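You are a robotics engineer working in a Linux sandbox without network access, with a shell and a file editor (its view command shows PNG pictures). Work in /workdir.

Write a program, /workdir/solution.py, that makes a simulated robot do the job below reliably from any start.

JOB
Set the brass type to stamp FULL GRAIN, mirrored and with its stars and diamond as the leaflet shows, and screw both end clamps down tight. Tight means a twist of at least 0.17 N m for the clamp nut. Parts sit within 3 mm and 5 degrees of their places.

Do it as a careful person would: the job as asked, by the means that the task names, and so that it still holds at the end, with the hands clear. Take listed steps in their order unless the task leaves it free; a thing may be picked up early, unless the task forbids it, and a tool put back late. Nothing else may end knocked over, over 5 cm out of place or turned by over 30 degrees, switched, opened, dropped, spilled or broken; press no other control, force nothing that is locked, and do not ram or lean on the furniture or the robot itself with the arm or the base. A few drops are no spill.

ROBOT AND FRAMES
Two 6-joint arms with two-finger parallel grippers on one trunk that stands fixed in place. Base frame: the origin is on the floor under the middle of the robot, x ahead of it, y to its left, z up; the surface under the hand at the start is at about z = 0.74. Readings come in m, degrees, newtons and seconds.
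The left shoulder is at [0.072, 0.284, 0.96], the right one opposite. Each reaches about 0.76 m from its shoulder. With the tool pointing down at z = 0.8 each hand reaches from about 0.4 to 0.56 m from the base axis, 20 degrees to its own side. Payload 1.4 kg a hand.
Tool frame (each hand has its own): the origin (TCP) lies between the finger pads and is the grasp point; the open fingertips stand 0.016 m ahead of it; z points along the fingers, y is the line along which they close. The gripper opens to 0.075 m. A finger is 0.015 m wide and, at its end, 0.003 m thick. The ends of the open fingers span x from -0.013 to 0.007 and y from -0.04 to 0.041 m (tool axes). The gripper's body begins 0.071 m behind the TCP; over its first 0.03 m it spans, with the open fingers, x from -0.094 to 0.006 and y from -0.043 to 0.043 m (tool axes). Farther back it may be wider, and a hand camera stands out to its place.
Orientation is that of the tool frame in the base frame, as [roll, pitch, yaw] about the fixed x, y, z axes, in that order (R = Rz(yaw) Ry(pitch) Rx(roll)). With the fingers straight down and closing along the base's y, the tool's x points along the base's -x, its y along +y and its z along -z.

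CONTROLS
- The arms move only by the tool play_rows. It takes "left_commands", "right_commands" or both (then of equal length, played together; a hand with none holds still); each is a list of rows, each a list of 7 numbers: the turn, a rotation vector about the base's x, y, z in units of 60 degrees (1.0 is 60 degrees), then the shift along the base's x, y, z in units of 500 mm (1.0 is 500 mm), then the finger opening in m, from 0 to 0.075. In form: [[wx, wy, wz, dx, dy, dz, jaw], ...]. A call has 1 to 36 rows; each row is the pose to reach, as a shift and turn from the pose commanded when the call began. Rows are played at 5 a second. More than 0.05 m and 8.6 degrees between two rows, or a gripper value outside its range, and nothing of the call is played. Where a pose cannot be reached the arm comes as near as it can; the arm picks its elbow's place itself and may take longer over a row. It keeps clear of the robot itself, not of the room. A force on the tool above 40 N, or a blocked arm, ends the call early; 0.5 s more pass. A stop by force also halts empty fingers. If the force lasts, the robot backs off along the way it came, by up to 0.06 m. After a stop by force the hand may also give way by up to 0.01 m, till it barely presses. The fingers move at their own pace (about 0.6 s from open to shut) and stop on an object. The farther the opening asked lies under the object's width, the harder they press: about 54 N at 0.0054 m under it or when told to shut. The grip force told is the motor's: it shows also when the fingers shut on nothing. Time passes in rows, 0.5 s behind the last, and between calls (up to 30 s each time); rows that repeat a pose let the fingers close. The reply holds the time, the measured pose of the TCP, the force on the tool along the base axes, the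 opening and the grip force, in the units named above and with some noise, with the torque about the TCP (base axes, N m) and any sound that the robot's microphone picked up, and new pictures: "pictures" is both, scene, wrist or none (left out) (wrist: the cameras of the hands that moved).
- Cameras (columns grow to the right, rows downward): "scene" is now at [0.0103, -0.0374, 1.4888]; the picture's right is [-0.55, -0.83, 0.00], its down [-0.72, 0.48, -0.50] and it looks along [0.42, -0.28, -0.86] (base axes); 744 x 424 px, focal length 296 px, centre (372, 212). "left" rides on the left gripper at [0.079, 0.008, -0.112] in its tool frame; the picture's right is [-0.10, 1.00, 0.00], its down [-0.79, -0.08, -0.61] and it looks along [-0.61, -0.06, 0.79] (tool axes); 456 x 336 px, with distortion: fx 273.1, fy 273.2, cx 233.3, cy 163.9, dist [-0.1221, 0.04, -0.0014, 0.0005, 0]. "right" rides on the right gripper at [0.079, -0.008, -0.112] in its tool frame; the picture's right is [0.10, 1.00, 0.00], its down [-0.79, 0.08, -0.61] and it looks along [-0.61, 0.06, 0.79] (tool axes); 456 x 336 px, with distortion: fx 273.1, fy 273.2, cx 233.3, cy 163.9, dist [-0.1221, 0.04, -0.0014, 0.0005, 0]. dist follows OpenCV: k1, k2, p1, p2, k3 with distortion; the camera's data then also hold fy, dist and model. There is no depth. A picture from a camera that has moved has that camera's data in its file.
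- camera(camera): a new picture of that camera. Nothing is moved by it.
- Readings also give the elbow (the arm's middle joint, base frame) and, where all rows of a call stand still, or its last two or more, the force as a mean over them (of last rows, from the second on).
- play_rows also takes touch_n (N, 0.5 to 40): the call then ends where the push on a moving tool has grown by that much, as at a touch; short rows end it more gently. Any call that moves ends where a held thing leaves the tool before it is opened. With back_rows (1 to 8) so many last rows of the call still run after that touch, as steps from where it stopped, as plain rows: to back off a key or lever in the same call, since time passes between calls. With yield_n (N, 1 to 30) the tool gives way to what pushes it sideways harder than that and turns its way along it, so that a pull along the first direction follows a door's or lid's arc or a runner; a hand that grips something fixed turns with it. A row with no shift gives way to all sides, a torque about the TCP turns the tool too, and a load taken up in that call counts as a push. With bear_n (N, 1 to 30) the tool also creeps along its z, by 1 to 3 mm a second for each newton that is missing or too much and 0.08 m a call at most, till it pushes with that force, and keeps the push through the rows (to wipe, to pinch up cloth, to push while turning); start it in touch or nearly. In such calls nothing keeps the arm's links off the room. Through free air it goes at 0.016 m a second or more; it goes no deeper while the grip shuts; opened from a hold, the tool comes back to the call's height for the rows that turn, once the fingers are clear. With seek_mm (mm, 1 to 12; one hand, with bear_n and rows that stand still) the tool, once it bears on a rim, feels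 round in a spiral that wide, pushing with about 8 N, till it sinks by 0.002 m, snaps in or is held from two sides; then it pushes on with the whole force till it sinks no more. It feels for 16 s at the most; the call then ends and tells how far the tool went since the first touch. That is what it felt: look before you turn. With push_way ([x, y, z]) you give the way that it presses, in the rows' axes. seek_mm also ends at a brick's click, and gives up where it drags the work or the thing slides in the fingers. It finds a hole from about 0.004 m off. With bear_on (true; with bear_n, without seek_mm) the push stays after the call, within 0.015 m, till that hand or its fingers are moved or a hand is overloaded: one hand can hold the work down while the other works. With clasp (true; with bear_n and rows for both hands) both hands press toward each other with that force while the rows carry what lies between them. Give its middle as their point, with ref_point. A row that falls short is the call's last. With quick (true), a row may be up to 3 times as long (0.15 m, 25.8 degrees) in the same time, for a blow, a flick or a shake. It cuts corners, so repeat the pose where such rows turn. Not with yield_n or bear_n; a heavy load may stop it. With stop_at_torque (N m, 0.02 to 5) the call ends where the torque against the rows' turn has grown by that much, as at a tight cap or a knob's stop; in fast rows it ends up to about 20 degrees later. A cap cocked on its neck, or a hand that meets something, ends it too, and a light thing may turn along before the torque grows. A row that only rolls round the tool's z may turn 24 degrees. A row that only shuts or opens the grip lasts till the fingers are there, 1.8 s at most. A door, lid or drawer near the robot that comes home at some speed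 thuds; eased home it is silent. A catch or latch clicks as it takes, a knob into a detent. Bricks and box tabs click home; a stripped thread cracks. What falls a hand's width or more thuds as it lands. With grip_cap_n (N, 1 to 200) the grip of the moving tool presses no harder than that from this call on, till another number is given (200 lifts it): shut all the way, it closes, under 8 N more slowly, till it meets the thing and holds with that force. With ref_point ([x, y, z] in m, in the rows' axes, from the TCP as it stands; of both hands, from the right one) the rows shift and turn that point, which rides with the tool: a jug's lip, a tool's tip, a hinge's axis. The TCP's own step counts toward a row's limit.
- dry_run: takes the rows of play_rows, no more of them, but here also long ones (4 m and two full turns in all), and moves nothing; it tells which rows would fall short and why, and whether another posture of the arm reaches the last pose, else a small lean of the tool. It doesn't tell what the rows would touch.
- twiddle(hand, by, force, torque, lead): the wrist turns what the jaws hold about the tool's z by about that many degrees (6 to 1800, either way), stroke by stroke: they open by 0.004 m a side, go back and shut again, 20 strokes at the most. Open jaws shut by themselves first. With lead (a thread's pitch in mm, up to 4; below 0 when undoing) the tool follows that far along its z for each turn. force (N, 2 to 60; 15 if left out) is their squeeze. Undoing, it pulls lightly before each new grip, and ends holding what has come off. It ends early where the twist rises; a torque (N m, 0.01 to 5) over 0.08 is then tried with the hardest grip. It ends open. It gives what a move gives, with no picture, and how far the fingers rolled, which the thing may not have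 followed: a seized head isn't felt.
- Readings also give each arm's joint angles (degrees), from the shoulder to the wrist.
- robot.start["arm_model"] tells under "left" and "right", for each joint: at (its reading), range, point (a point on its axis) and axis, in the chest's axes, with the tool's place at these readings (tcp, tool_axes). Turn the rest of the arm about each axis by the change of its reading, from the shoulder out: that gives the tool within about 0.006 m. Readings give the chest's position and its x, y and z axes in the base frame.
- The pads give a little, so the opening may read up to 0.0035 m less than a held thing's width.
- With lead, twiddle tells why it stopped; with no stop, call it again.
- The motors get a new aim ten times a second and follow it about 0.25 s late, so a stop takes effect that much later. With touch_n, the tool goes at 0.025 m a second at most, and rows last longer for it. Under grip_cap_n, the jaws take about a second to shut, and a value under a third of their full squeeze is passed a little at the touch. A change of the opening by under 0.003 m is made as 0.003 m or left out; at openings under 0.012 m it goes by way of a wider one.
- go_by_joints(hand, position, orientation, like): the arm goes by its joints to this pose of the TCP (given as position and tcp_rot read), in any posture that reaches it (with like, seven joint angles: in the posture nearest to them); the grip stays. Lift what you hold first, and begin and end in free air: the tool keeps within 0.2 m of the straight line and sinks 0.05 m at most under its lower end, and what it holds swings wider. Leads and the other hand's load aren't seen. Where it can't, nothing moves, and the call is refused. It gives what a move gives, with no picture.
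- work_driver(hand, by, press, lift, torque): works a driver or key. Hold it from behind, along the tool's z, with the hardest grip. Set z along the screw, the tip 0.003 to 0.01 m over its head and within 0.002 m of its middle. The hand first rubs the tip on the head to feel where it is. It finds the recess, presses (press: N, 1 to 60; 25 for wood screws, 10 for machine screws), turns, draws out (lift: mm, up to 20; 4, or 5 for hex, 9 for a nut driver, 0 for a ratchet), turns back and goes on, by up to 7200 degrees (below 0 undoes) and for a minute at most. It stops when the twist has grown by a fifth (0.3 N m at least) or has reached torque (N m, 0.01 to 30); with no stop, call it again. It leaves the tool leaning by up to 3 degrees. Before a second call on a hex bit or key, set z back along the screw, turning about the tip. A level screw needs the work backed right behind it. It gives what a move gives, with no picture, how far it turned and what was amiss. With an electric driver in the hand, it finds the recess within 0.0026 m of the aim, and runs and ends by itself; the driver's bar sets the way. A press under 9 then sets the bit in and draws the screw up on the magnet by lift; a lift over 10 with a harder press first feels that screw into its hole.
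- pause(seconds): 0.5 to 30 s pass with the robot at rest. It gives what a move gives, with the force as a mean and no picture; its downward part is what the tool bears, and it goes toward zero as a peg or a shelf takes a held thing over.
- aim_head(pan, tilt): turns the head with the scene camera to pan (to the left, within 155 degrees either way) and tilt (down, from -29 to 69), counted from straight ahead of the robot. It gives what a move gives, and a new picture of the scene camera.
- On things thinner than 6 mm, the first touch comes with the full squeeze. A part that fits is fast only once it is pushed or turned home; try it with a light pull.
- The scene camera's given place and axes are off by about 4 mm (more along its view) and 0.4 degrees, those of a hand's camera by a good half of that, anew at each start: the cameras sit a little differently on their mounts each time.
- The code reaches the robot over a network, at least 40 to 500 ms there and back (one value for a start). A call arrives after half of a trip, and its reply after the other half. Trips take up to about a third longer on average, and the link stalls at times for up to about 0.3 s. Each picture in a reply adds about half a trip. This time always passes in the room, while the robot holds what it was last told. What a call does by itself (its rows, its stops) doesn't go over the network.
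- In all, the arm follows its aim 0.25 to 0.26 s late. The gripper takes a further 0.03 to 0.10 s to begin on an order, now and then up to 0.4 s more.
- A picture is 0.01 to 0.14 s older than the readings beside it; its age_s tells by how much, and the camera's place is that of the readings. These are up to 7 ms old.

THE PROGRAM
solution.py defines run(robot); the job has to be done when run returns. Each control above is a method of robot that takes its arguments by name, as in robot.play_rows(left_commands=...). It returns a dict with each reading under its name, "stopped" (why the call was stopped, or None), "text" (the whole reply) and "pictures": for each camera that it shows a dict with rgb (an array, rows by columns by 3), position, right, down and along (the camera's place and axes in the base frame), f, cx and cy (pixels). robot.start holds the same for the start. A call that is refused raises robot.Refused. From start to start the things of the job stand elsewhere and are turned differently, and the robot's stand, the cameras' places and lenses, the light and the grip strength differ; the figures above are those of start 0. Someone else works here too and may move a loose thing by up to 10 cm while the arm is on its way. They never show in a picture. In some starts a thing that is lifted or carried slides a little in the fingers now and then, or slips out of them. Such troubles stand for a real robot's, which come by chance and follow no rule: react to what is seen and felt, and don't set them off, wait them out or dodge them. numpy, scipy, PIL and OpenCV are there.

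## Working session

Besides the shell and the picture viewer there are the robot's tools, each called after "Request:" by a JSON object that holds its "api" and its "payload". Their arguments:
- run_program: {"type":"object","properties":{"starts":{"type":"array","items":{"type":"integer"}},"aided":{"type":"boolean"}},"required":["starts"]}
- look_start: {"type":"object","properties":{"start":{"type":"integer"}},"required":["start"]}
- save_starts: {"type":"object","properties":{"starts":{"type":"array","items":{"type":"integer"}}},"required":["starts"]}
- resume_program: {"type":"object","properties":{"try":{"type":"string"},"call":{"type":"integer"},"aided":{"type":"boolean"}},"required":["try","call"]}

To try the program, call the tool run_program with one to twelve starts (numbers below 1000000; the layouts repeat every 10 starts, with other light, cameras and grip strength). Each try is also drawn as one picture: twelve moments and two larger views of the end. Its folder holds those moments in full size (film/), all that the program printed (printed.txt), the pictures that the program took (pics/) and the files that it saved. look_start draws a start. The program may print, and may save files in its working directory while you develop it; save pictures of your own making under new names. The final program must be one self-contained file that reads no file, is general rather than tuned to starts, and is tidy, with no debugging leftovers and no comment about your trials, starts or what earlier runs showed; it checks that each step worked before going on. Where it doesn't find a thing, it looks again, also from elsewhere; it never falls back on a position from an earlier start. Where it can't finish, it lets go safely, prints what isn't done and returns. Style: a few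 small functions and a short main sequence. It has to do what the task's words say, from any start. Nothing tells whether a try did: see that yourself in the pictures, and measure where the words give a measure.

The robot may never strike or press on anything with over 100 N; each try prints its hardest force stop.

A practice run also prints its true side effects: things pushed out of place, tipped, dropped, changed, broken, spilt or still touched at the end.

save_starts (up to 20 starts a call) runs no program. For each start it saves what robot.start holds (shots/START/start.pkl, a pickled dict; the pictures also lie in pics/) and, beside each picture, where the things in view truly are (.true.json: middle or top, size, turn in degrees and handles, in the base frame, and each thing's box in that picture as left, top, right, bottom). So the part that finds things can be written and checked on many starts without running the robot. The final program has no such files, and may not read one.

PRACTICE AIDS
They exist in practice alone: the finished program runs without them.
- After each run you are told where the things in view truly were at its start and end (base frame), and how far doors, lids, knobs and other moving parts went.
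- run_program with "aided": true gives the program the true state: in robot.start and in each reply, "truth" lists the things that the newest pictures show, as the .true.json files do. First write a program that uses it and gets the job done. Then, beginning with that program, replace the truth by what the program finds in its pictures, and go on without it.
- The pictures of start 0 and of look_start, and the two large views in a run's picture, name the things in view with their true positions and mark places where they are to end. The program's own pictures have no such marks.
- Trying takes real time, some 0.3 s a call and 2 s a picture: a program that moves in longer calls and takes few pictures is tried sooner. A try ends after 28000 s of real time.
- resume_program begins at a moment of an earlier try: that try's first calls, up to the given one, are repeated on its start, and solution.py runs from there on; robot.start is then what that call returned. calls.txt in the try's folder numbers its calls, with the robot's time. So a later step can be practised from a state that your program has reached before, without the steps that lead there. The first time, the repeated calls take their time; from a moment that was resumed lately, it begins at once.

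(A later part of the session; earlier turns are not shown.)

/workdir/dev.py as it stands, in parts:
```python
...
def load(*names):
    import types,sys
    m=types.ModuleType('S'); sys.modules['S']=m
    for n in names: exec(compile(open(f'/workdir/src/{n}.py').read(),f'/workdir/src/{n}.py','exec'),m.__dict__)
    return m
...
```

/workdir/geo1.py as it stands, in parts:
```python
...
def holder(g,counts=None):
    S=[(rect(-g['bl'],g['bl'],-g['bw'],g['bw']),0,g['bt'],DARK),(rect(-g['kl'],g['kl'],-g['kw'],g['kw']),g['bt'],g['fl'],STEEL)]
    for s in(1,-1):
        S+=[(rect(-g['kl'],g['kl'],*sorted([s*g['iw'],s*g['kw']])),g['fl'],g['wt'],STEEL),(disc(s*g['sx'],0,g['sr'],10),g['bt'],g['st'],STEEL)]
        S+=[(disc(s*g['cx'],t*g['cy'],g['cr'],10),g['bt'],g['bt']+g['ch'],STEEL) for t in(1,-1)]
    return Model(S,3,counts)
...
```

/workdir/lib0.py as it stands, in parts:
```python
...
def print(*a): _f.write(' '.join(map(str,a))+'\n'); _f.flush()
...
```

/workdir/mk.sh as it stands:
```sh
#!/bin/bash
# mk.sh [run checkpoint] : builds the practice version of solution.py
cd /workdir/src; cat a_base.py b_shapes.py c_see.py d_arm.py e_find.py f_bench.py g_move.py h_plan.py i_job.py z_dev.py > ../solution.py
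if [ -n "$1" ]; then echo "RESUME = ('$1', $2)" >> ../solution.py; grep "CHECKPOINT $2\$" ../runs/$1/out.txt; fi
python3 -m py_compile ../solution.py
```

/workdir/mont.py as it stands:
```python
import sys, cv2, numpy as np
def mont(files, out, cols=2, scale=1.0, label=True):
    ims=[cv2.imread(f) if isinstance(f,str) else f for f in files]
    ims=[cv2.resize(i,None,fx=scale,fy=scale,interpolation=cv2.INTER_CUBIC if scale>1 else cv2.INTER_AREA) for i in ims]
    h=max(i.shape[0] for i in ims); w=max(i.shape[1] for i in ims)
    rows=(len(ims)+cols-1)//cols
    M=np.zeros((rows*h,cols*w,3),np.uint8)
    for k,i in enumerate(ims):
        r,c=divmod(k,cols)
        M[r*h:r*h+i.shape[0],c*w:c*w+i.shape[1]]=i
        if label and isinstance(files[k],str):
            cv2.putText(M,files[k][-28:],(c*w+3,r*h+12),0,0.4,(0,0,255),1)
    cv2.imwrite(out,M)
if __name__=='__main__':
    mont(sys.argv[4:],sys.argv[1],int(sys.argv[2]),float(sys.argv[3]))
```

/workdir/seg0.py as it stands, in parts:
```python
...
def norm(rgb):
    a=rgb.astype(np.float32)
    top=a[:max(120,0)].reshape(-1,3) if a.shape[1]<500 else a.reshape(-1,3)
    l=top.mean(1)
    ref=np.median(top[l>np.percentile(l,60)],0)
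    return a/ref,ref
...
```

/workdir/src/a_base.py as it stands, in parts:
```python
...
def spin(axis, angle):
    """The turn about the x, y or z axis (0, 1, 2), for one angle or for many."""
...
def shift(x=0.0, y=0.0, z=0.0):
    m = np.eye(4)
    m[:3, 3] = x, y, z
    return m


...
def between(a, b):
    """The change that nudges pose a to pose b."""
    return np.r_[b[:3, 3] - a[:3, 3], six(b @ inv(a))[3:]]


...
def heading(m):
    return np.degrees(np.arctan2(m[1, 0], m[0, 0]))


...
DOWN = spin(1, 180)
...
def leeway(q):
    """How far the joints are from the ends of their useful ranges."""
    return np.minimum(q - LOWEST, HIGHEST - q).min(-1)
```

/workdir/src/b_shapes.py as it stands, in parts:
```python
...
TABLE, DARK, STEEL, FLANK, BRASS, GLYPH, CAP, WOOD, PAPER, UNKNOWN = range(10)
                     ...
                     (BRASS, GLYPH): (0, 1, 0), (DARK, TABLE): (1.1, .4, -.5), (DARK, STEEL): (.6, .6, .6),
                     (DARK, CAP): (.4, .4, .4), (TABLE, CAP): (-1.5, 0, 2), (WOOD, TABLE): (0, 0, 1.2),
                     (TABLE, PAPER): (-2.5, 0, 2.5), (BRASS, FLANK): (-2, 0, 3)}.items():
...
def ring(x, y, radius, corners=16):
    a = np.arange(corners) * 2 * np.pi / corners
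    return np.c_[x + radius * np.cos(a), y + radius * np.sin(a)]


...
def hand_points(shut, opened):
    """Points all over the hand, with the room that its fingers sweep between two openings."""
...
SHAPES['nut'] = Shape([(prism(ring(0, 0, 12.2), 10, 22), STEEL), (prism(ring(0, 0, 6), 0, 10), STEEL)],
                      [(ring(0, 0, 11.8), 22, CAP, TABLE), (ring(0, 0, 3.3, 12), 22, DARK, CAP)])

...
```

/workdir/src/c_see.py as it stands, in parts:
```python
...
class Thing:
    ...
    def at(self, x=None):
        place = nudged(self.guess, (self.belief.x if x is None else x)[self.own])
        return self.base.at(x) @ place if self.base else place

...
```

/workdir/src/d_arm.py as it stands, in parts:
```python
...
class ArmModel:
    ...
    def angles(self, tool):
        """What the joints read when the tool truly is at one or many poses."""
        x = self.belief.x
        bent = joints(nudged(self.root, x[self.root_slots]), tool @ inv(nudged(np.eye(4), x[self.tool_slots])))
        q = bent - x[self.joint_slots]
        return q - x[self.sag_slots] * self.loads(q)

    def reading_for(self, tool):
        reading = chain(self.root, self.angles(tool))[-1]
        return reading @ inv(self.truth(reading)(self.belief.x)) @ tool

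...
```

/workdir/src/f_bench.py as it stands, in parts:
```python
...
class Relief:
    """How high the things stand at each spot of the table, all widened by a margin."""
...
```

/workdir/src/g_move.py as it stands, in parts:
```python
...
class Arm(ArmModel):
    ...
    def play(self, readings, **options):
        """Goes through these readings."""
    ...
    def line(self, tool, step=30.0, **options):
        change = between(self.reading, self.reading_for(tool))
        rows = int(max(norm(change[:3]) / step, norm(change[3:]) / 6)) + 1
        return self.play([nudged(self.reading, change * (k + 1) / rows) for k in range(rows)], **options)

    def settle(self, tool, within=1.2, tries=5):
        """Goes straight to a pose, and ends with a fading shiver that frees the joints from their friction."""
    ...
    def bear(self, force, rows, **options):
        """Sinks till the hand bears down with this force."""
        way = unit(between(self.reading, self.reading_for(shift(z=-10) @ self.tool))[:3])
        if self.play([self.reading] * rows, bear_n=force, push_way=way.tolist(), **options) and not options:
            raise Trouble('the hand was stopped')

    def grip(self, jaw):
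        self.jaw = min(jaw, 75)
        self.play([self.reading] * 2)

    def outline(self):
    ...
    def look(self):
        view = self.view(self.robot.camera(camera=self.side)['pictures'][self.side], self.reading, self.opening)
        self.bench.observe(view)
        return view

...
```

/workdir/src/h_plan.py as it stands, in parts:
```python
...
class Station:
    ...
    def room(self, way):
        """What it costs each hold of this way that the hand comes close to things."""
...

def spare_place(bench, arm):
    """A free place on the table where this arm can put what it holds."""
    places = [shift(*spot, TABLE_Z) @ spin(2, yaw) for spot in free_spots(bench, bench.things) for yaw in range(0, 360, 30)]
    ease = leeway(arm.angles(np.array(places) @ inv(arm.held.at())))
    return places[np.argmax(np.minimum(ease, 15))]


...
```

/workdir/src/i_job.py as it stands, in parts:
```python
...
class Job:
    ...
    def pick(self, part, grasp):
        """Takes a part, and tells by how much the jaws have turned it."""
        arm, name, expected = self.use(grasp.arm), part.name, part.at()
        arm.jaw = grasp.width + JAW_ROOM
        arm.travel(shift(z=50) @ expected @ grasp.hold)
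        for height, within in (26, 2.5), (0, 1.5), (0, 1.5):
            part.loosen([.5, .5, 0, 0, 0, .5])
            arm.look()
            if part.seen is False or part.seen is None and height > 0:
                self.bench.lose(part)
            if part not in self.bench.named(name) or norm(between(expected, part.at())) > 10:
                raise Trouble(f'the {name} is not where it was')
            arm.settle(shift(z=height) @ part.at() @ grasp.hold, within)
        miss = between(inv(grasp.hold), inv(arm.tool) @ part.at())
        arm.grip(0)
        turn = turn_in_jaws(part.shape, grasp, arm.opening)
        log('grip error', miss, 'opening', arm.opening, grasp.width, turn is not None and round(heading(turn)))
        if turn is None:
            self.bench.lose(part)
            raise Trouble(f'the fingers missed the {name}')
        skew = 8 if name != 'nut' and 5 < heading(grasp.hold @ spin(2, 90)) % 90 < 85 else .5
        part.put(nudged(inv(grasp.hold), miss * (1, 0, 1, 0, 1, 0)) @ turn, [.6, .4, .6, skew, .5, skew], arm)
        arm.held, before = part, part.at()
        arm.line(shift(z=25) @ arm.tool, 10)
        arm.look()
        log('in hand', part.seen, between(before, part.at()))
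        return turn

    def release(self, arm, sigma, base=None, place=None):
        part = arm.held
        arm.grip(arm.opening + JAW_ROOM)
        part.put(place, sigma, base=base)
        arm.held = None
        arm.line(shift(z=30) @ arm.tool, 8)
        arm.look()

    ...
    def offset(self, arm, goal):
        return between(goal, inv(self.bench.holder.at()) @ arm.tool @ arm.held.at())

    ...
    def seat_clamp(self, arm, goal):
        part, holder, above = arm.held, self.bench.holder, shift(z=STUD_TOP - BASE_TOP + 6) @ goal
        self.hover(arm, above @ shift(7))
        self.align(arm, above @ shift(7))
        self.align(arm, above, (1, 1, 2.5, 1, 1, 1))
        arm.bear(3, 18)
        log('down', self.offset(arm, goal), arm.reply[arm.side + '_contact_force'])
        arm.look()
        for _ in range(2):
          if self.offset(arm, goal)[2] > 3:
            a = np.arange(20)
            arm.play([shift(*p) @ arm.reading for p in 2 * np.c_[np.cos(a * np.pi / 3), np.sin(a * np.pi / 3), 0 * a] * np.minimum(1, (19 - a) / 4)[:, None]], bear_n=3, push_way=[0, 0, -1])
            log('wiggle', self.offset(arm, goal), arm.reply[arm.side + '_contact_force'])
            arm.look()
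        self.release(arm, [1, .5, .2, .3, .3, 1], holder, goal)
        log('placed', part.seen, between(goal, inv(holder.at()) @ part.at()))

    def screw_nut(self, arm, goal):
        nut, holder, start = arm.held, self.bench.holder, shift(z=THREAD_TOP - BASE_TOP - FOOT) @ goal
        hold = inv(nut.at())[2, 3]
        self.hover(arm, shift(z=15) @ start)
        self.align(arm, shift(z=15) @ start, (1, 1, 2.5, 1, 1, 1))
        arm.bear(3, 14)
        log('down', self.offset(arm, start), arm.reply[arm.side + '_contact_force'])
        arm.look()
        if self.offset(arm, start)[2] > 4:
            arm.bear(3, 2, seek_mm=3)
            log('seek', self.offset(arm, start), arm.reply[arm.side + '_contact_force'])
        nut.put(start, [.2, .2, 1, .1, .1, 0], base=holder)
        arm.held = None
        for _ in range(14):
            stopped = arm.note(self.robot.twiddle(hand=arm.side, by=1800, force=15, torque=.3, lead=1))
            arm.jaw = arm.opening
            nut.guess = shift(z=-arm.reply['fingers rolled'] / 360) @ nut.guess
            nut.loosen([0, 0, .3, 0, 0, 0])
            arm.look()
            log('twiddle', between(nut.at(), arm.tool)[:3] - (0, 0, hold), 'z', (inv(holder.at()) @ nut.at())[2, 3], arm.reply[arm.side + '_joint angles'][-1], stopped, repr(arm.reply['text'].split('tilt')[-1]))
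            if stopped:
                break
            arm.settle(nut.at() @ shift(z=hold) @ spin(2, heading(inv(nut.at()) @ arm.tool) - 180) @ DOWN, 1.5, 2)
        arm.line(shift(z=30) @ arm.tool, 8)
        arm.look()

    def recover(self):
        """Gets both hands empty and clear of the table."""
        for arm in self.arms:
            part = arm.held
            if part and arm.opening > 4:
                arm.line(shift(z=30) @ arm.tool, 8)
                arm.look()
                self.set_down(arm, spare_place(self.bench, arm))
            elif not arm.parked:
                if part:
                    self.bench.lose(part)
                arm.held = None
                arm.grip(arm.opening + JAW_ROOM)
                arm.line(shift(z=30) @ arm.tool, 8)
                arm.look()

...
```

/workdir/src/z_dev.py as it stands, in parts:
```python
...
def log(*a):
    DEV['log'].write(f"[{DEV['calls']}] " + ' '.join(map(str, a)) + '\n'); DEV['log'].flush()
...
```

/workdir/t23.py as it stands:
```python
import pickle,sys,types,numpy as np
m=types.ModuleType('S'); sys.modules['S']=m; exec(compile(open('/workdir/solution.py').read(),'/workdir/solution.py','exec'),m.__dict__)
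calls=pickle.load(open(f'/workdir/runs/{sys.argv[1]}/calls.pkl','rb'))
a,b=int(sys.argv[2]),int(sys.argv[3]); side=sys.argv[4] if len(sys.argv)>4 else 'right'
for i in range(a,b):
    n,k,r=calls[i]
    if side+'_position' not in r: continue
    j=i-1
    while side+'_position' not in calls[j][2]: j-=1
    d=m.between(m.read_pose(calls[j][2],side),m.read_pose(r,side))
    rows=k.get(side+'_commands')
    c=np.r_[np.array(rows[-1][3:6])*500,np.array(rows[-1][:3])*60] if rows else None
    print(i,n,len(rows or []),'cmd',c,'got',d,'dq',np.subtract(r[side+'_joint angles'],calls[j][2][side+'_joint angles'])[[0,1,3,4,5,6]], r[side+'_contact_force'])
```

```bash
cd /workdir && grep -v 'look [a-z]* [0-9.]*s *\(holder\)\? *$' runs/029*/out.txt | cut -c1-210 | sed 's/ holder / /' | grep -v align | head -90
```

```text
[581] CHECKPOINT 12
[581] PLAN clamp left merit 0.98 width 4 tilt 28 [-23.     5.72  31.92] [  25.   -100.     -0.48    0.06    0.   -134.76]
[592] grip error [-0.97 -0.08  0.99 -0.37 -0.11 -0.22] opening 5.1000000000000005 4 -3
[594] look left 0.6s clamp*(2.0,0.4,0.9,y-2,t1/0)
[594] in hand True [-0.85  0.2   0.1   0.43 -0.78 -1.23]
[598] look left 0.4s clamp*(-2.6,-1.9,-0.9,y-2,t0/2)
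[600] set down [ 0.13 -1.36 -1.37 -0.33  0.1  -0.1 ]
[603] PLAN clamp right merit 0.31 width 22 tilt 40 [-11.21  -0.    22.41] final
[611] look right 0.6s I?(-0.1,-0.9,-0.2,y-1,t0/0) G?(-0.2,-0.3,0.2,y1,t1/0) R?(0.4,-1.0,0.2,y0,t1/0)
[612] grip error [-0.23  0.71 -1.11 -0.19  0.06  0.3 ] opening 21.4 22 0
[614] look right 0.5s clamp*(-1.0,0.6,0.5,y-0,t0/0)
[614] in hand True [-0.09  0.36 -0.22  0.12 -0.14  0.29]
[618] look right 0.4s clamp*(-0.9,-1.7,0.7,y-0,t0/0)
[620] look right 0.5s N?(-0.2,-0.1,-0.1,y-0,t1/0)
[621] look right 0.5s N?(-0.2,-0.1,-0.1,y-0,t1/0)
[623] look right 0.5s star?(0.7,-0.9,0.5,y-0,t0/0)
[625] look right 0.5s star?(0.7,-0.9,0.5,y-0,t0/0)
[626] down [-0.9  -0.85 20.37 -0.29  0.41  0.07] [-0.3, -0.8, 4.3]
[628] wiggle [-0.44 -0.42 20.03 -0.46  0.74 -0.15] [-0.9, -3.2, 5.5]
[630] wiggle [ 0.45 -0.12 19.85 -0.48  0.76 -0.18] [-1.5, -2.0, 5.7]
[634] look right 0.8s I?(-0.1,-1.0,-0.2,y-1,t0/0)
[634] placed True [ 1.37  0.34 -0.17 -0.07 -0.09 -0.63]
[634] CHECKPOINT 13
[634] PLAN clamp left merit 0.42 width 22 tilt 44 [-9.98 -0.   22.66] final
[638] look left 0.4s I?(-0.1,-0.9,-0.2,y-1,t0/0) N?(-0.2,-0.2,-0.2,y-0,t0/0)
[642] look left 0.4s I?(-0.1,-1.0,-0.2,y-1,t0/0)
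[646] look left 0.4s N?(-0.2,-0.3,-0.2,y-0,t1/0)
[647] grip error [ 0.26 -0.92  0.31  0.02  0.09  0.1 ] opening 21.4 22 0
[649] look left 0.3s I?(-0.1,-1.0,-0.2,y-1,t0/0) N?(-0.2,-0.3,-0.2,y-0,t1/0) clamp*(1.7,0.3,0.7,y-1,t1/1)
[649] in hand True [ 0.02 -0.41 -0.09 -0.09  0.51 -0.42]
[653] look left 0.4s clamp*(0.2,-1.5,0.1,y-0,t0/1)
[655] look left 0.4s nut?(0.3,-0.4,-0.3,y4,t0/0) clamp*(0.5,0.8,1.1,y-0,t1/1)
[657] look left 0.4s clamp*(0.4,0.4,0.7,y-0,t0/1)
[658] look left 0.4s clamp*(0.4,0.8,0.9,y-0,t0/1)
[664] look left 0.4s nut?(0.3,-0.4,-0.3,y4,t0/0)
[665] down [-0.29 -0.77 17.31 -0.26 -0.02  0.19] [-2.2, 2.2, 4.4]
[666] look left 0.5s L?(0.1,-0.7,0.3,y-0,t0/0) U?(0.2,-1.5,0.3,y-1,t2/0) L?(-0.2,0.1,0.4,y-2,t2/0) nut?(0.3,-0.4,-0.3,y4,t0/0)
[667] wiggle [-0.27 -0.5  17.51 -0.04 -0.52  0.34] [0.7, 3.7, 5.1]
[668] look left 0.6s U?(0.2,-1.5,0.3,y-1,t2/0) L?(-0.2,0.1,0.4,y-2,t2/0) nut?(0.3,-0.4,-0.3,y4,t0/0)
[669] wiggle [-0.72 -0.36 17.71  0.02 -0.27  0.32] [-3.6, 4.1, 3.6]
[670] look left 0.5s L?(0.1,-0.7,0.3,y-0,t0/0) U?(0.2,-1.5,0.3,y-1,t2/0) L?(-0.2,0.1,0.4,y-2,t2/0)
[673] look left 0.7s star?(-0.2,-1.4,0.1,y-1,t2/0) U?(0.1,-1.5,0.3,y-1,t2/0)
[673] placed True [-4.66  0.14 -0.48 -0.04  0.23  0.33]
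[673] CHECKPOINT 14
[673] PLAN nut right merit 1.00 width 24 tilt 0 [-0. -0. 26.] final
[683] grip error [-0.75  0.55 -0.13  0.   -0.18 -0.15] opening 23.8 24 0
[685] look right 0.2s nut*(-0.5,-1.2,-1.3,y-1,t0/0)
[685] in hand True [ 0.59  0.05  0.76 -0.03  0.22  0.01]
[689] look right 0.6s board? nut*?(-1.8,-1.3,-0.4,y-1,t0/0)
[691] look right 0.5s board? nut*?(-1.7,-1.5,-0.3,y-2,t1/0)
[693] look right 0.6s board? nut*?(-1.1,-1.6,0.0,y-1,t1/1)
[695] look right 0.6s board? nut*?(-1.8,-1.5,-0.2,y-1,t0/0)
[696] down [-0.09 -0.58 -1.52 -0.11 -0.07  0.02] [0.0, -0.1, 1.7]
[697] look right 0.5s board? nut*(-1.1,-1.3,0.6,y-1,t1/0)
[699] twiddle [0.94 2.15 9.65] z 23.052421632398136 114.1 None ': [-1.1, 58.9]\nfingers rolled: 204.0\nstrokes: 4'
[702]   STOPPED twiddle the grip shut on nothing
[703] look right 0.5s clamp?(-0.1,-2.1,0.2,y-2,t0/0)
[703] twiddle [-1.76 -3.88 14.39] z 22.5868061651272 49.3 the grip shut on nothing ': [-1.1, 58.9]\nfingers rolled: 116.0\nstrokes: 3\nstopped: the grip shut on nothing'
[705] look right 0.5s clamp?(-0.1,-2.1,0.2,y-2,t0/0)
[705] CHECKPOINT 15
[705] PLAN nut left merit 1.00 width 24 tilt 0 [-0.  0. 26.] final
[712] look left 1.0s nut?(-0.3,-0.3,-0.3,y4,t0/0)
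[712] TROUBLE the nut is not where it was
[739] look left 0.7s star?(0.5,0.3,-0.0,y-2,t0/0)
[741] look left 1.1s +nut(0.2,-0.3,-0.0,y-6,t0/0)
[741] PLAN nut left merit 1.10 width 24 tilt 0 [-0.  0. 26.] final
[747] look left 1.1s nut?(-0.5,-0.1,-0.0,y-6,t0/0)
[747] TROUBLE the nut is not where it was
[753] look left 1.2s +nut(-0.1,-0.2,-0.0,y-6,t0/0)
[753] PLAN nut left merit 1.10 width 24 tilt 0 [-0.  0. 26.] final
[762] look left 1.1s nut?(-0.6,-0.3,0.0,y-6,t0/0)
[762] TROUBLE the nut is not where it was
[765] look left 1.0s +nut(-0.6,-0.5,0.0,y-6,t0/0)
[765] PLAN nut left merit 1.10 width 24 tilt 0 [-0.  0. 26.] final
[774] look left 1.2s nut?(-0.7,-0.5,0.0,y-6,t0/0)
[774] TROUBLE the nut is not where it was
[777] look left 1.1s +nut(-0.6,-0.1,0.0,y-6,t0/0)
[777] PLAN nut left merit 1.10 width 24 tilt 0 [-0.  0. 26.] final
[785] look left 1.2s nut?(-0.6,-0.2,0.0,y-6,t0/0)
[785] TROUBLE the nut is not where it was
[806] look left 1.0s holder?
[814] look left 1.0s +nut(0.3,-0.2,-0.0,y-6,t0/0)
[814] PLAN nut left merit 1.10 width 24 tilt 0 [-0.  0. 26.] final
[822] look left 0.9s nut?(-0.6,-0.4,-0.0,y-6,t0/0)
[822] TROUBLE the nut is not where it was
[825] look left 1.1s +nut(-0.7,-0.5,0.0,y-6,t0/0)
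[825] PLAN nut left merit 1.10 width 24 tilt 0 [-0.  0. 26.] final
[834] look left 1.0s nut?(-0.6,-0.1,0.0,y-6,t0/0)
[834] TROUBLE the nut is not where it was
[848] look right 0.7s +nut(0.3,-0.7,-0.0,y-6,t0/0)
```

```bash
cd /workdir && R=runs/029_start5; python3 - <<'E'
import cv2,numpy as np
R='/workdir/runs/029_start5/'
ims=[]
for n in (627,631,666,670,685,695,712,747):
    im=cv2.imread(R+f'o{n:04d}.jpg')
    if im is None: print(n); continue
    c=cv2.resize(im[90:390,330:630],None,fx=1.3,fy=1.3,interpolation=cv2.INTER_CUBIC); cv2.putText(c,str(n),(4,16),0,.6,(0,0,255),2); ims.append(c)
import mont; mont.mont(ims,'/workdir/v/a.png',4,1.0)
E
python3 t23.py 029_start5 114 123 | cut -c1-200
```

```text
115 play_rows 14 cmd [ 0.  0.  0. -0.  0. -0.] got [ -0.4    0.   -16.4   -0.24   0.16  -0.  ] dq [ 0.   1.3  1.2 -2.3  0.1  0. ] [0.0, -0.1, 1.7]
117 twiddle 0 cmd None got [   5.5     1.1    12.4     1.33    4.44 -103.33] dq [ -3.8 -15.1  26.3 -11.2  -0.1  99.6] [-2.4, -1.5, -0.3]
119 play_rows 15 cmd [-0.85 -2.12 -9.64 -0.18  0.04 -0.  ] got [ -1.6   -3.1  -11.    -0.5    0.02  -0.2 ] dq [-0.1  0.7  1.5 -1.9  0.4  0.1] [2.1, 0.6, -0.8]
120 play_rows 14 cmd [ 0.79  0.55  1.4   0.33 -0.    0.21] got [ 1.5   1.9   2.3   0.4  -0.11  0.3 ] dq [ 0.   0.1 -0.7  0.3 -0.3 -0.3] [0.1, 0.5, -1.1]
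121 twiddle 0 cmd None got [-4.2  -5.   11.4  -1.78 -2.17 65.27] dq [  0.8   9.  -20.1  11.6   0.9 -64.6] [2.8, 2.6, 0.6]
```

View /workdir/v/a.png

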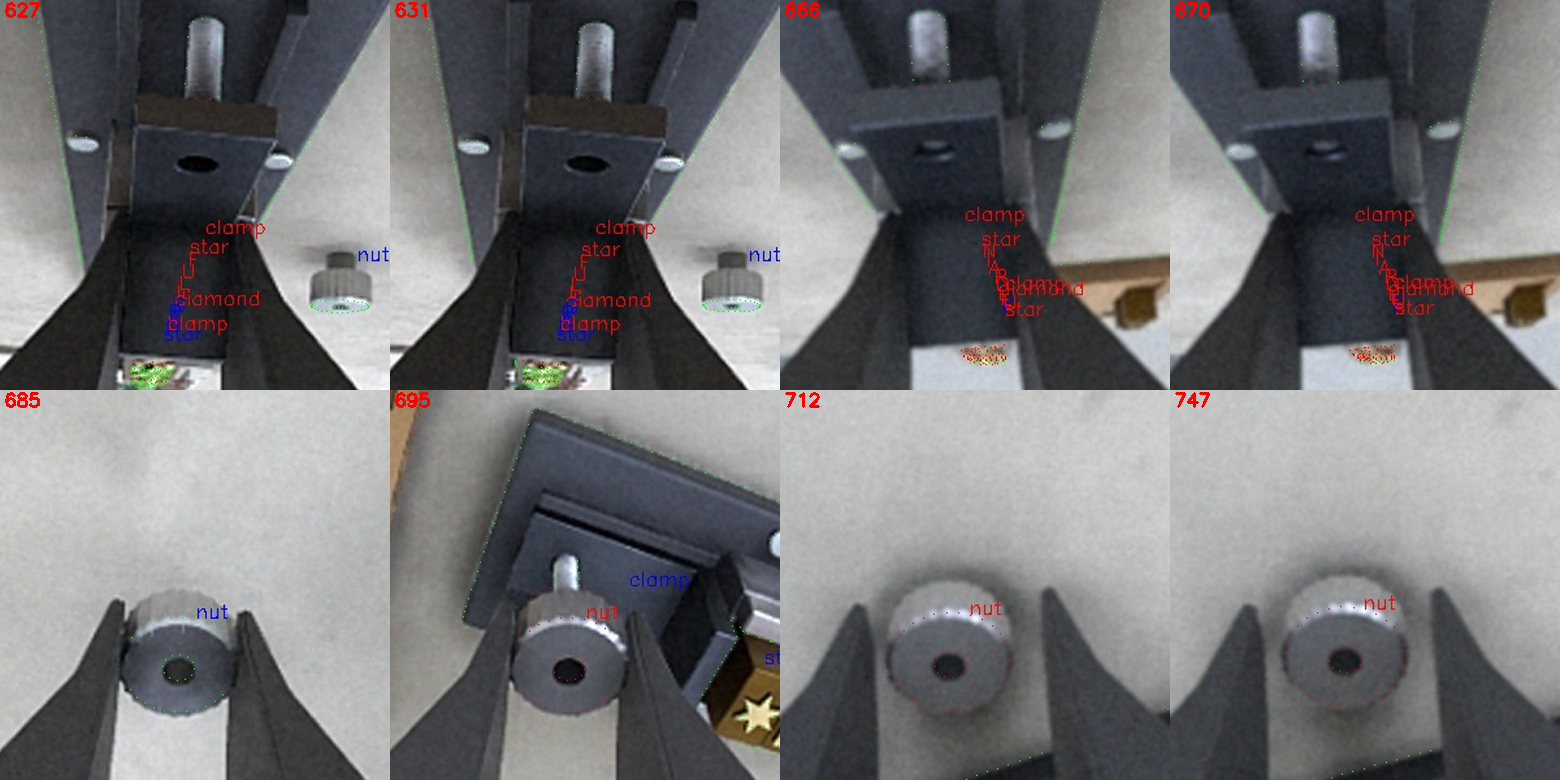

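```bash
cd /workdir && python3 - <<'E'
p='src/b_shapes.py'; s=open(p).read()
s=s.replace("(ring(0, 0, 3.3, 12), 22, DARK, CAP)","(ring(0, 0, 3.3, 24), 22, DARK, CAP)").replace("(TABLE, CAP): (-1.5, 0, 2)","(TABLE, CAP): (-3, 0, 3.4)")
open(p,'w').write(s)
p='src/i_job.py'; s=open(p).read()
s=s.replace("if part.seen is False or part.seen is None and height > 0:","if not part.seen and height > 0:")
a=s.index("        for _ in range(2):\n          if self"); b=s.index("        self.release(arm, [1, .5")
s=s[:a]+'''        for force in 7, 12:
          if self.offset(arm, goal)[2] > 3:
            arm.bear(force, 14)
            log('press', force, self.offset(arm, goal), arm.reply[arm.side + '_contact_force'])
            arm.look()
'''+s[b:]
a=s.index("        for _ in range(14):"); b=s.index("    def recover(self")
s=s[:a]+'''        arm.grip(NUT_JAW)
        sweep = longest_sweep(self.bench, arm, nut, hold)
        log('sweep', len(sweep))
        for stroke in range(60):
            arm.follow([nut.at() @ one for one in sweep[:arm.nearest(nut, sweep) + 1][::-1]])
            arm.look()
            arm.settle(nut.at() @ sweep[0], 1.5, 2)
            e0 = between(nut.at() @ sweep[0], arm.tool)
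            arm.grip(0, grip_cap_n=20)
            before, t0, w = arm.tool, arm.reply[arm.side + '_ft_torque'], arm.opening
            stopped = arm.follow([nut.at() @ one for one in sweep], stop_at_torque=.12)
            turned = heading(inv(arm.tool) @ before) % 360
            log('stroke', e0[:3], w, between(nut.at() @ sweep[-1], arm.tool), 'z', round((inv(holder.at()) @ nut.at())[2, 3], 1), round(turned), t0, arm.reply[arm.side + '_ft_torque'], arm.reply[arm.side + '_contact_force'], stopped)
            nut.guess = shift(z=-((360 - turned + 20) % 360 - 20) / 360) @ nut.guess
            if stopped:
                arm.grip(0, grip_cap_n=200)
                for _ in range(12):
                    arm.play([arm.reading @ spin(2, 2)] * 4)
                    log('   tighten', round(heading(inv(arm.tool) @ before), 1), arm.reply[arm.side + '_ft_torque'])
                    if arm.reply[arm.side + '_ft_torque'][2] > .35: break
                else:
                    stopped = None
            arm.grip(NUT_JAW, grip_cap_n=200)
            if stopped:
                break
        arm.line(shift(z=30) @ arm.tool, 8)
        arm.look()

'''+s[b:]
open(p,'w').write(s)
p='src/g_move.py'; s=open(p).read()
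s=s.replace('''    def grip(self, jaw):
        self.jaw = min(jaw, 75)
        self.play([self.reading] * 2)
''','''    def follow(self, tools, **options):
        return self.play([self.reading_for(tool) for tool in tools], **options)

    def nearest(self, thing, holds):
        return np.argmin([norm(between(thing.at() @ hold, self.tool)[3:]) for hold in holds])

    def grip(self, jaw, **options):
        self.jaw = min(jaw, 75)
        self.play([self.reading] * 2, **options)
''')
open(p,'w').write(s)
p='src/h_plan.py'; s=open(p).read()
s=s.replace('''def spare_place(''','''NUT_JAW = 33


def longest_sweep(bench, arm, nut, height):
    """The holds along the longest clockwise turn that the hand can make round a nut, beginning before its present one."""
    yaws = heading(inv(nut.at()) @ arm.tool) + 180 - np.arange(-240, 241, 8)
    sweep = shift(z=height) @ spin(2, yaws) @ DOWN
    tools = nut.at() @ shift(z=-5) @ sweep
    relief = Relief([thing for thing in bench.things if thing is not nut], 1)
    good = (leeway(arm.angles(tools)) > 3) & (relief.room(tools, hand_points(24, NUT_JAW)) > 0)
    good[30] = True
    first, last = 30 - np.argmin(np.r_[good[30::-1], 0]), 30 + np.argmin(np.r_[good[30:], 0])
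    return sweep[first + 1:last]


def spare_place(''')
open(p,'w').write(s)
E
./mk.sh 028_start5 12
```

```text
[581] CHECKPOINT 12
```

Request:
{"api": "resume_program", "payload": {"try": "028_start5", "call": 581, "aided": true}}

```text
start 5: the program ran to its end; ended at 1879 s after 360 calls; force stops 0; side effects: none; picture: runs/030_start5/film.png
truly, at the start (base frame, m): star type middle [0.73, -0.314, 0.752], turned 74.0 degrees; letter f type middle [0.618, -0.285, 0.752], turned -20.0 degrees; letter u type middle [0.27, -0.109, 0.752], turned 11.0 degrees; letter l type middle [0.354, -0.109, 0.752], turned 88.0 degrees; diamond type middle [0.389, -0.007, 0.752], turned 54.0 degrees; letter g type middle [0.547, 0.012, 0.752], turned -124.0 degrees; letter r type middle [0.619, 0.003, 0.752], turned 175.0 degrees; letter a type middle [0.4, -0.073, 0.752], turned -89.0 degrees; letter i type middle [0.364, -0.229, 0.752], turned 123.0 degrees; letter n type middle [0.374, -0.281, 0.752], turned 146.0 degrees; star type middle [0.623, -0.237, 0.752], turned 78.0 degrees; end clamp middle [0.463, 0.262, 0.757], turned 162.0 degrees; end clamp middle [0.591, 0.08, 0.757], turned -66.0 degrees; clamp nut middle [0.393, 0.079, 0.751], turned -24.0 degrees; clamp nut middle [0.318, -0.032, 0.751], turned 54.0 degrees; letter o type middle [0.438, -0.184, 0.761], turned -90.0 degrees
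truly, at the end (base frame, m): star type middle [0.47, 0.104, 0.786], turned -90.0 degrees; letter f type middle [0.47, -0.027, 0.786], turned -90.0 degrees; letter u type middle [0.47, -0.014, 0.786], turned -90.0 degrees; letter l type middle [0.47, 0.013, 0.786], turned -90.0 degrees; letter l type middle [0.47, 0.0, 0.786], turned -90.0 degrees; diamond type middle [0.47, 0.024, 0.786], turned 90.0 degrees; letter g type middle [0.47, 0.036, 0.786], turned -90.0 degrees; letter r type middle [0.47, 0.051, 0.786], turned -90.0 degrees; letter a type middle [0.47, 0.067, 0.786], turned -90.0 degrees; letter i type middle [0.47, 0.079, 0.786], turned 90.0 degrees; letter n type middle [0.47, 0.09, 0.786], turned -90.0 degrees; star type middle [0.47, -0.04, 0.786], turned 90.0 degrees; end clamp middle [0.47, 0.135, 0.769], turned 91.0 degrees; end clamp middle [0.47, -0.075, 0.769], turned -90.0 degrees; clamp nut middle [0.47, 0.147, 0.774], turned 72.0 degrees; clamp nut middle [0.47, -0.088, 0.769], turned -52.0 degrees
answer
Refused: row 1 steps farther than a row can; nothing moved
```

```bash
cd /workdir && grep -v 'look [a-z]* [0-9.]*s *\(holder\)\? *$' runs/030*/out.txt | sed 's/ holder / /' | grep -v 'align\|look\|STOPPED' | cut -c1-190 | head -90
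```

```text
[581] CHECKPOINT 12
[581] PLAN clamp left merit 0.98 width 4 tilt 28 [-23.     5.72  31.92] [  25.   -100.     -0.48    0.06    0.   -134.76]
[598] grip error [-3.28 -2.21 -2.31  0.24 -0.46 -0.11] opening 5.1000000000000005 4 -3
[600] in hand True [-0.34 -0.03  0.2   0.48 -0.81 -1.62]
[606] set down [ 0.43 -0.35 -1.58 -0.08  0.28 -0.33]
[609] PLAN clamp right merit 0.30 width 22 tilt 40 [-11.01  -0.    24.2 ] final
[619] grip error [-0.3   0.12 -0.5  -0.07 -0.07  0.37] opening 21.3 22 0
[621] in hand True [ 0.46  0.42  0.04 -0.13 -0.29  0.27]
[639] down [-1.05 -0.68 17.95 -0.37  0.37  0.04] [1.4, -2.1, 4.4]
[641] press 7 [-0.3   0.29 17.8  -0.4   0.74 -0.14] [0.3, -3.3, 7.9]
[643] press 12 [-0.61 -0.14 17.15 -0.61  0.95 -0.19] [-3.8, -6.2, 12.4]
[647] placed True [ 1.56 -0.23 -0.13 -0.03 -0.05  0.01]
[647] CHECKPOINT 13
[647] PLAN clamp left merit 0.43 width 22 tilt 40 [-9.68 -0.   21.13] final
[656] grip error [-0.34  0.4  -0.01 -0.03 -0.05 -0.05] opening 21.4 22 0
[658] in hand True [ 0.01  0.   -0.13  0.28  0.27  0.22]
[674] down [ 0.39 -0.06 17.97  0.01 -0.25 -0.08] [-3.2, 1.4, 4.3]
[676] press 7 [ 0.51 -0.17 17.88 -0.07 -0.63  0.1 ] [-0.9, 2.9, 8.6]
[678] press 12 [ 0.48 -0.22 17.12 -0.32 -1.01  0.19] [-1.1, 5.6, 11.7]
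[682] placed True [-4.76  0.1  -0.48 -0.07  0.22  0.32]
[682] CHECKPOINT 14
[682] PLAN nut right merit 1.00 width 24 tilt 0 [-0. -0. 26.] final
[694] grip error [-0.29 -0.18 -0.8  -0.09 -0.09  0.1 ] opening 23.8 24 0
[696] in hand True [ 0.56 -0.07 -1.47 -0.12 -1.37 -0.01]
[703] down [ 0.63 -1.8   2.39  0.16  0.09 -0.02] [4.0, 3.2, 4.4]
[705] sweep 29
[711] stroke [ 0.48 -0.08 -1.37] 24.1 [ 0.47  0.22 -1.32 -0.08  0.06  0.32] z 23.4 136 [0.02, -0.03, 0.0] [0.06, -0.17, -0.02] [0.2, 0.4, -2.0] None
[718] stroke [ 0.61 -0.17 -0.67] 24.1 [ 0.32  0.65 -0.92  0.42  0.12  0.31] z 22.7 136 [0.01, 0.02, -0.02] [-0.05, -0.08, 0.04] [2.2, 1.8, 1.2] None
[725] stroke [-0.63  1.04 -1.26] 24.5 [ 0.8  -0.44 -1.16  0.32  0.11  0.22] z 22.1 136 [-0.01, 0.06, -0.02] [-0.05, 0.02, 0.05] [2.3, 0.7, 0.3] None
[730] stroke [-0.73  0.34  0.34] 23.8 [ 0.94 -0.91 -0.39  0.1  -0.24 34.41] z 21.5 171 [0.0, -0.01, 0.01] [-0.01, 0.08, -0.03] [-4.4, -1.0, 0.1] stopped in row 27 (right hand): the torque gr
[732]    tighten 169.6 [-0.02, 0.03, 0.05]
[733]    tighten 167.5 [-0.01, 0.08, 0.02]
[734]    tighten 165.6 [-0.01, 0.08, 0.05]
[735]    tighten 163.2 [-0.06, 0.17, 0.05]
[736]    tighten 161.2 [-0.08, 0.14, 0.08]
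[737]    tighten 159.5 [0.07, -0.12, 0.0]
[738]    tighten 157.4 [0.03, 0.01, 0.03]
[739]    tighten 155.5 [-0.05, 0.28, 0.01]
[740]    tighten 153.3 [-0.05, 0.14, 0.04]
[741]    tighten 151.3 [-0.08, 0.16, 0.05]
[742]    tighten 149.1 [-0.06, 0.14, 0.03]
[743]    tighten 147.6 [-0.05, 0.04, 0.04]
[748] stroke [ 0.1  -0.41  0.27] 24.0 [-0.02  1.39  0.32  0.19  0.41  0.63] z 21.0 137 [0.15, -0.18, 0.02] [-0.05, -0.02, 0.04] [3.2, 1.9, 0.5] None
[753] stroke [ 0.71 -0.24  0.41] 24.5 [ 0.5   0.8  -0.19  0.18  0.62  0.74] z 20.3 137 [-0.01, -0.14, 0.03] [-0.04, -0.07, 0.06] [0.1, -0.1, 0.5] None
[760] stroke [ 0.2  -0.62 -1.34] 24.1 [ 0.58  1.08 -0.65  0.15 -0.21  0.11] z 19.7 136 [-0.01, 0.03, 0.03] [-0.06, 0.14, 0.07] [4.3, 2.6, 0.4] None
[765] stroke [-0.87 -0.87  0.52] 24.5 [  0.58   2.9    2.4    0.55  -0.83 175.04] z 19.0 311 [0.04, -0.15, -0.01] [0.03, -0.16, 0.0] [2.6, 2.5, 3.1] stopped in row 9 (right hand): the torque
[767]    tighten -49.6 [-0.06, -0.11, 0.0]
[768]    tighten -52.2 [0.13, -0.46, 0.02]
[769]    tighten -53.7 [-0.11, 0.03, 0.04]
[770]    tighten -56.0 [-0.15, 0.15, 0.02]
[771]    tighten -57.8 [-0.08, 0.08, 0.09]
[772]    tighten -60.2 [0.0, -0.38, 0.04]
[773]    tighten -61.5 [-0.13, 0.07, 0.03]
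[774]    tighten -64.2 [-0.03, -0.31, 0.0]
[775]    tighten -66.0 [-0.01, -0.23, 0.01]
[776]    tighten -67.8 [-0.1, 0.16, 0.06]
[777]    tighten -69.6 [-0.05, -0.06, 0.05]
[778]    tighten -71.9 [-0.09, 0.17, 0.05]
[785] stroke [0.62 2.04 1.15] 24.299999999999997 [  -0.21    1.13    1.46   -0.17    0.28 -157.28] z 18.8 339 [-0.08, 0.1, 0.01] [0.1, -0.07, -0.02] [1.6, 1.9, 1.7] stopped in row 5 (right h
[787]    tighten -22.6 [0.07, -0.18, 0.05]
[788]    tighten -24.7 [0.18, -0.07, 0.05]
[789]    tighten -26.3 [0.1, 0.02, 0.04]
[790]    tighten -28.9 [0.19, -0.2, 0.02]
[791]    tighten -30.9 [0.16, -0.25, 0.0]
[792]    tighten -33.1 [0.16, -0.22, 0.01]
[793]    tighten -34.8 [0.02, -0.17, 0.05]
[794]    tighten -36.8 [0.03, -0.18, 0.05]
[795]    tighten -38.9 [0.06, -0.19, 0.07]
[796]    tighten -40.1 [-0.12, 0.21, 0.02]
[797]    tighten -42.6 [-0.1, 0.12, 0.07]
[798]    tighten -44.2 [-0.07, 0.29, 0.05]
[803] stroke [-0.67 -0.81  0.52] 24.1 [ 1.03 -0.9  -0.8   0.08 -0.08  0.62] z 18.7 137 [-0.05, 0.1, 0.06] [-0.09, -0.16, 0.05] [2.5, 1.6, 0.4] None
[809] stroke [-0.48  0.3   0.03] 24.299999999999997 [ 0.09  1.16 -0.88 -0.03 -0.12  0.22] z 18.1 136 [-0.07, 0.14, -0.06] [0.05, -0.06, 0.0] [-0.6, -0.9, -0.2] None
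[815] stroke [-0.73 -0.45  0.82] 24.1 [  -0.65    2.06   -0.7    -0.1     0.73 -142.7 ] z 17.4 353 [-0.06, 0.03, 0.03] [0.02, 0.04, -0.05] [3.2, 2.3, 2.2] stopped in row 4 (right hand): the 
[817]    tighten -8.3 [-0.07, 0.1, 0.02]
[818]    tighten -10.1 [-0.14, 0.39, 0.04]
[819]    tighten -11.9 [-0.06, 0.17, 0.06]
[820]    tighten -14.1 [-0.12, 0.3, 0.03]
[821]    tighten -15.9 [0.04, 0.1, 0.13]
[822]    tighten -17.7 [0.0, 0.18, 0.12]
[823]    tighten -19.8 [-0.06, 0.33, 0.07]
[824]    tighten -22.6 [-0.06, 0.41, -0.01]
[825]    tighten -24.4 [-0.08, 0.2, 0.06]
[826]    tighten -26.2 [-0.02, -0.01, 0.07]
[827]    tighten -28.7 [0.05, -0.11, 0.04]
[828]    tighten -29.9 [-0.05, 0.22, 0.05]
[835] stroke [ 0.13 -0.24  0.28] 24.0 [  -0.31    1.48   -1.3    -0.02    0.9  -145.91] z 17.4 350 [0.04, -0.05, 0.0] [-0.01, 0.12, -0.07] [2.3, 1.9, 2.0] stopped in row 4 (right hand): the 
[837]    tighten -10.7 [0.0, 0.1, 0.08]
[838]    tighten -12.5 [-0.01, -0.01, 0.12]
[839]    tighten -14.5 [0.11, -0.02, 0.15]
```

```bash
cd /workdir && grep -v 'look [a-z]* [0-9.]*s *\(holder\)\? *$' runs/030*/out.txt | sed 's/ holder / /' | grep -v 'align\|look\|STOPPED' | cut -c1-170 | tail -n +91 | awk '{ if ($2=="tighten") printf "%s:%s ", $3, $6; else print }' | head -40; python3 - <<'E'
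import pickle
c=pickle.load(open('/workdir/runs/030_start5/calls.pkl','rb'))
last=None
for i in range(703,905):
    r=c[i-581][2]
    for t in r.get('truth') or []:
        if t['name']=='clamp nut' and t['centre'][1]<-.06:
            v=(t['foot_top_z'][0],t['yaw'])
            if v!=last: print(i,v,end='; ')
            last=v
print(c[765-581][2]['stopped'])
E
```

```text
-16.5:0.19] -18.1:0.2] -19.9:0.28] -21.8:0.29] -23.6:0.31] -25.4:0.31] -27.0:0.3] -29.0:0.35] -31.1:0.34] [855] stroke [ 1.08 -1.    0.52] 24.0 [  -0.32    1.22   -0.72   -0.41    0.19 -140.89] z 17.3 355 [-0.1, 0.19, 0.04] [-0.02, 0.05, -0.09] [2.7, 1.7, 2.4] stopped in row 
-5.4:0.18] -6.3:0.33] -7.8:0.39] [862] CHECKPOINT 15
[862] PLAN nut left merit 1.00 width 24 tilt 0 [-0.  0. 26.] final
[872] grip error [-1.03 -0.25 -0.3  -0.18 -0.13 -0.07] opening 23.599999999999998 24 0
[874] in hand False [ 0.  0.  0.  0.  0. -0.]
[885] down [ 0.6  -0.23  1.44  0.29  0.43  0.03] [-0.7, -0.5, 5.0]
[887] sweep 14
[893] stroke [ 0.39 -0.39  0.1 ] 24.0 [-1.63 -1.24  2.21  0.15  0.21  0.26] z 24.0 256 [-0.01, 0.0, 0.01] [-0.01, 0.05, 0.03] [-0.3, 1.0, 0.2] None
[900] stroke [-0.46 -0.34 -1.43] 24.299999999999997 [-1.35 -0.48  0.11  0.14  0.19  0.76] z 23.7 257 [-0.02, -0.01, 0.0] [-0.01, -0.02, 0.05] [-2.3, 1.2, -0.7] None
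[907] stroke [-0.05  0.19 -0.81] 23.599999999999998 [ 0.29  1.07 -0.17  0.11  0.11 99.39] z 23.4 355 [-0.05, -0.21, -0.03] [0.08, -0.16, -0.09] [2.5, -1.4, 1.8] stopped i
-5.5:0.01] -7.5:0.08] -9.4:0.01] -11.6:0.03] -13.4:0.03] -15.5:0.06] -17.7:0.0] -19.5:-0.03] -21.5:0.05] -23.5:0.01] -26.0:0.01] -27.3:0.05] [926] stroke [0.54 0.19 1.41] 23.8 [-1.07  0.5   1.75 -0.05  0.27  2.06] z 23.4 258 [-0.02, 0.04, -0.02] [0.04, 0.0, -0.05] [4.2, -0.6, 1.2] stopped in row 14 (left hand)
-102.5:0.05] -104.4:0.03] -106.7:0.05] -108.4:0.03] -110.5:0.04] -112.5:0.04] -114.6:0.06] -116.4:0.05] -118.5:0.05] -120.6:0.04] -122.5:0.05] -124.5:0.08] [941] ls], **options)
           ~~~~~~~~~^^^^^^^^^^^^^^^^^^^^^^^^^^^^^^^^^^^^^^^^^^^^^^^^^^^^^^^
  File "solution.py", line 849, in play
    stopped = self.note(self.robot.play_rows(**{self.side + '_commands': rows}, **options))
                        ~~~~~~~~~~~~~~~~~~~~^^^^^^^^^^^^^^^^^^^^^^^^^^^^^^^^^^^^^^^^^^^^^^
  File "solution.py", line 1413, in f
    else: r = dict(getattr(s.robot, name)(**k))
                   ~~~~~~~~~~~~~~~~~~~~~~^^^^^
           ~~~~~~~~~~~~^^
Refused: row 1 steps farther than a row can; nothing moved

703 (0.764, -44.0); 711 (0.763, 92.0); 718 (0.763, -128.0); 725 (0.762, 10.0); 729 (0.762, 9.0); 730 (0.762, 180.0); 732 (0.762, 179.0); 733 (0.762, 177.0); 734 (0.762, 175.0); 735 (0.762, 172.0); 736 (0.762, 170.0); 737 (0.762, 169.0); 738 (0.762, 167.0); 739 (0.762, 165.0); 740 (0.762, 162.0); 741 (0.761, 160.0); 742 (0.761, 158.0); 743 (0.761, 157.0); 744 (0.762, 156.0); 747 (0.761, 156.0); 748 (0.761, -66.0); 753 (0.76, 73.0); 760 (0.76, -154.0); 765 (0.76, 169.0); 766 (0.76, 170.0); 767 (0.76, 169.0); 768 (0.76, 166.0); 769 (0.76, 164.0); 770 (0.76, 162.0); 771 (0.76, 160.0); 772 (0.759, 158.0); 773 (0.76, 157.0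); 774 (0.759, 154.0); 775 (0.759, 152.0); 776 (0.759, 150.0); 777 (0.759, 149.0); 778 (0.759, 146.0); 785 (0.759, 125.0); 787 (0.759, 124.0); 788 (0.759, 122.0); 789 (0.759, 120.0); 790 (0.759, 118.0); 791 (0.759, 116.0); 792 (0.759, 114.0); 793 (0.759, 112.0); 794 (0.759, 110.0); 795 (0.759, 108.0); 796 (0.759, 107.0); 797 (0.759, 105.0); 798 (0.759, 103.0); 803 (0.759, -123.0); 809 (0.758, 16.0); 815 (0.758, 7.0); 817 (0.758, 6.0); 818 (0.758, 4.0); 819 (0.758, 2.0); 820 (0.758, 0.0); 821 (0.758, -2.0); 822 (0.758, -4.0); 823 (0.758, -6.0); 824 (0.758, -9.0); 825 (0.758, -11.0); 826 (0.758, -13.0); 827 (0.758, -15.0); 828 (0.758, -17.0); 835 (0.758, -31.0); 836 (0.758, -30.0); 837 (0.758, -31.0); 838 (0.758, -33.0); 839 (0.758, -35.0); 840 (0.758, -37.0); 841 (0.758, -38.0); 842 (0.758, -40.0); 843 (0.758, -42.0); 844 (0.758, -43.0); 845 (0.758, -45.0); 846 (0.758, -47.0); 847 (0.758, -48.0); 848 (0.758, -50.0); 858 (0.758, -51.0); 859 (0.758, -52.0); stopped in row 9 (right hand): the torque grew by the amount asked; the commanded pose is now the measured one
```

```bash
cd /workdir && python3 - <<'E'
import pickle
c=pickle.load(open('/workdir/runs/030_start5/calls.pkl','rb'))
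for side,ids in (('right',(637,639,641,643,645)),('left',(672,674,676,678,680))):
  for i in ids:
    r=c[i-581][2]
    print(i,c[i-581][0],r.get(side+'_position'),r.get(side+'_contact_force'),r.get(side+'_ft_torque'),[ (t['centre'],t['tilt']) for t in r.get('truth') or [] if t['name']=='end clamp' and t['centre'][2]>.765 and (t['centre'][1]>0)==(side=='left')])
E
ls runs/030_start5/film; python3 - <<'E'
import cv2,numpy as np,mont
R='/workdir/runs/030_start5/'
ims=[]
for n in (644,647,679,682):
    im=cv2.imread(R+f'o{n:04d}.jpg')
    c=cv2.resize(im[40:340,330:630],None,fx=1.3,fy=1.3,interpolation=cv2.INTER_CUBIC); cv2.putText(c,str(n),(4,16),0,.6,(0,0,255),2); ims.append(c)
mont.mont(ims,'/workdir/v/a.png',4,1.0)
E
```

```text
637 play_rows [0.4671, -0.0601, 0.8067] [-2.6, -1.3, -0.5] [-0.02, -0.05, 0.0] [([0.471, -0.075, 0.796], 0)]
639 play_rows [0.466, -0.0587, 0.797] [1.4, -2.1, 4.4] [-0.01, 0.06, 0.03] [([0.471, -0.075, 0.787], 0)]
641 play_rows [0.466, -0.0588, 0.7962] [0.3, -3.3, 7.9] [-0.01, 0.01, -0.01] [([0.471, -0.075, 0.787], 1)]
643 play_rows [0.4657, -0.0585, 0.7952] [-3.8, -6.2, 12.4] [0.02, -0.15, 0.02] [([0.471, -0.075, 0.787], 1)]
645 play_rows [0.4661, -0.0596, 0.7974] [-0.1, -0.3, 0.0] [-0.01, 0.02, 0.04] [([0.47, -0.075, 0.769], 0)]
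672 play_rows [0.4697, 0.1245, 0.8016] [0.4, 0.0, -1.5] [-0.01, -0.02, -0.02] [([0.47, 0.135, 0.796], 1)]
674 play_rows [0.4695, 0.1236, 0.7926] [-3.2, 1.4, 4.3] [0.02, 0.0, -0.03] [([0.47, 0.135, 0.788], 1)]
676 play_rows [0.4692, 0.1233, 0.7921] [-0.9, 2.9, 8.6] [-0.07, 0.09, -0.09] [([0.47, 0.135, 0.788], 1)]
678 play_rows [0.469, 0.1233, 0.7914] [-1.1, 5.6, 11.7] [-0.07, 0.19, -0.09] [([0.47, 0.136, 0.787], 2)]
680 play_rows [0.4692, 0.1244, 0.7932] [0.2, -0.5, -0.5] [0.03, 0.0, 0.02] [([0.47, 0.135, 0.769], 0)]
00_1118s.png
01_1178s.png
02_1241s.png
03_1308s.png
04_1379s.png
05_1459s.png
06_1459s.png
07_1540s.png
08_1622s.png
09_1708s.png
10_1799s.png
11_1879s.png
```

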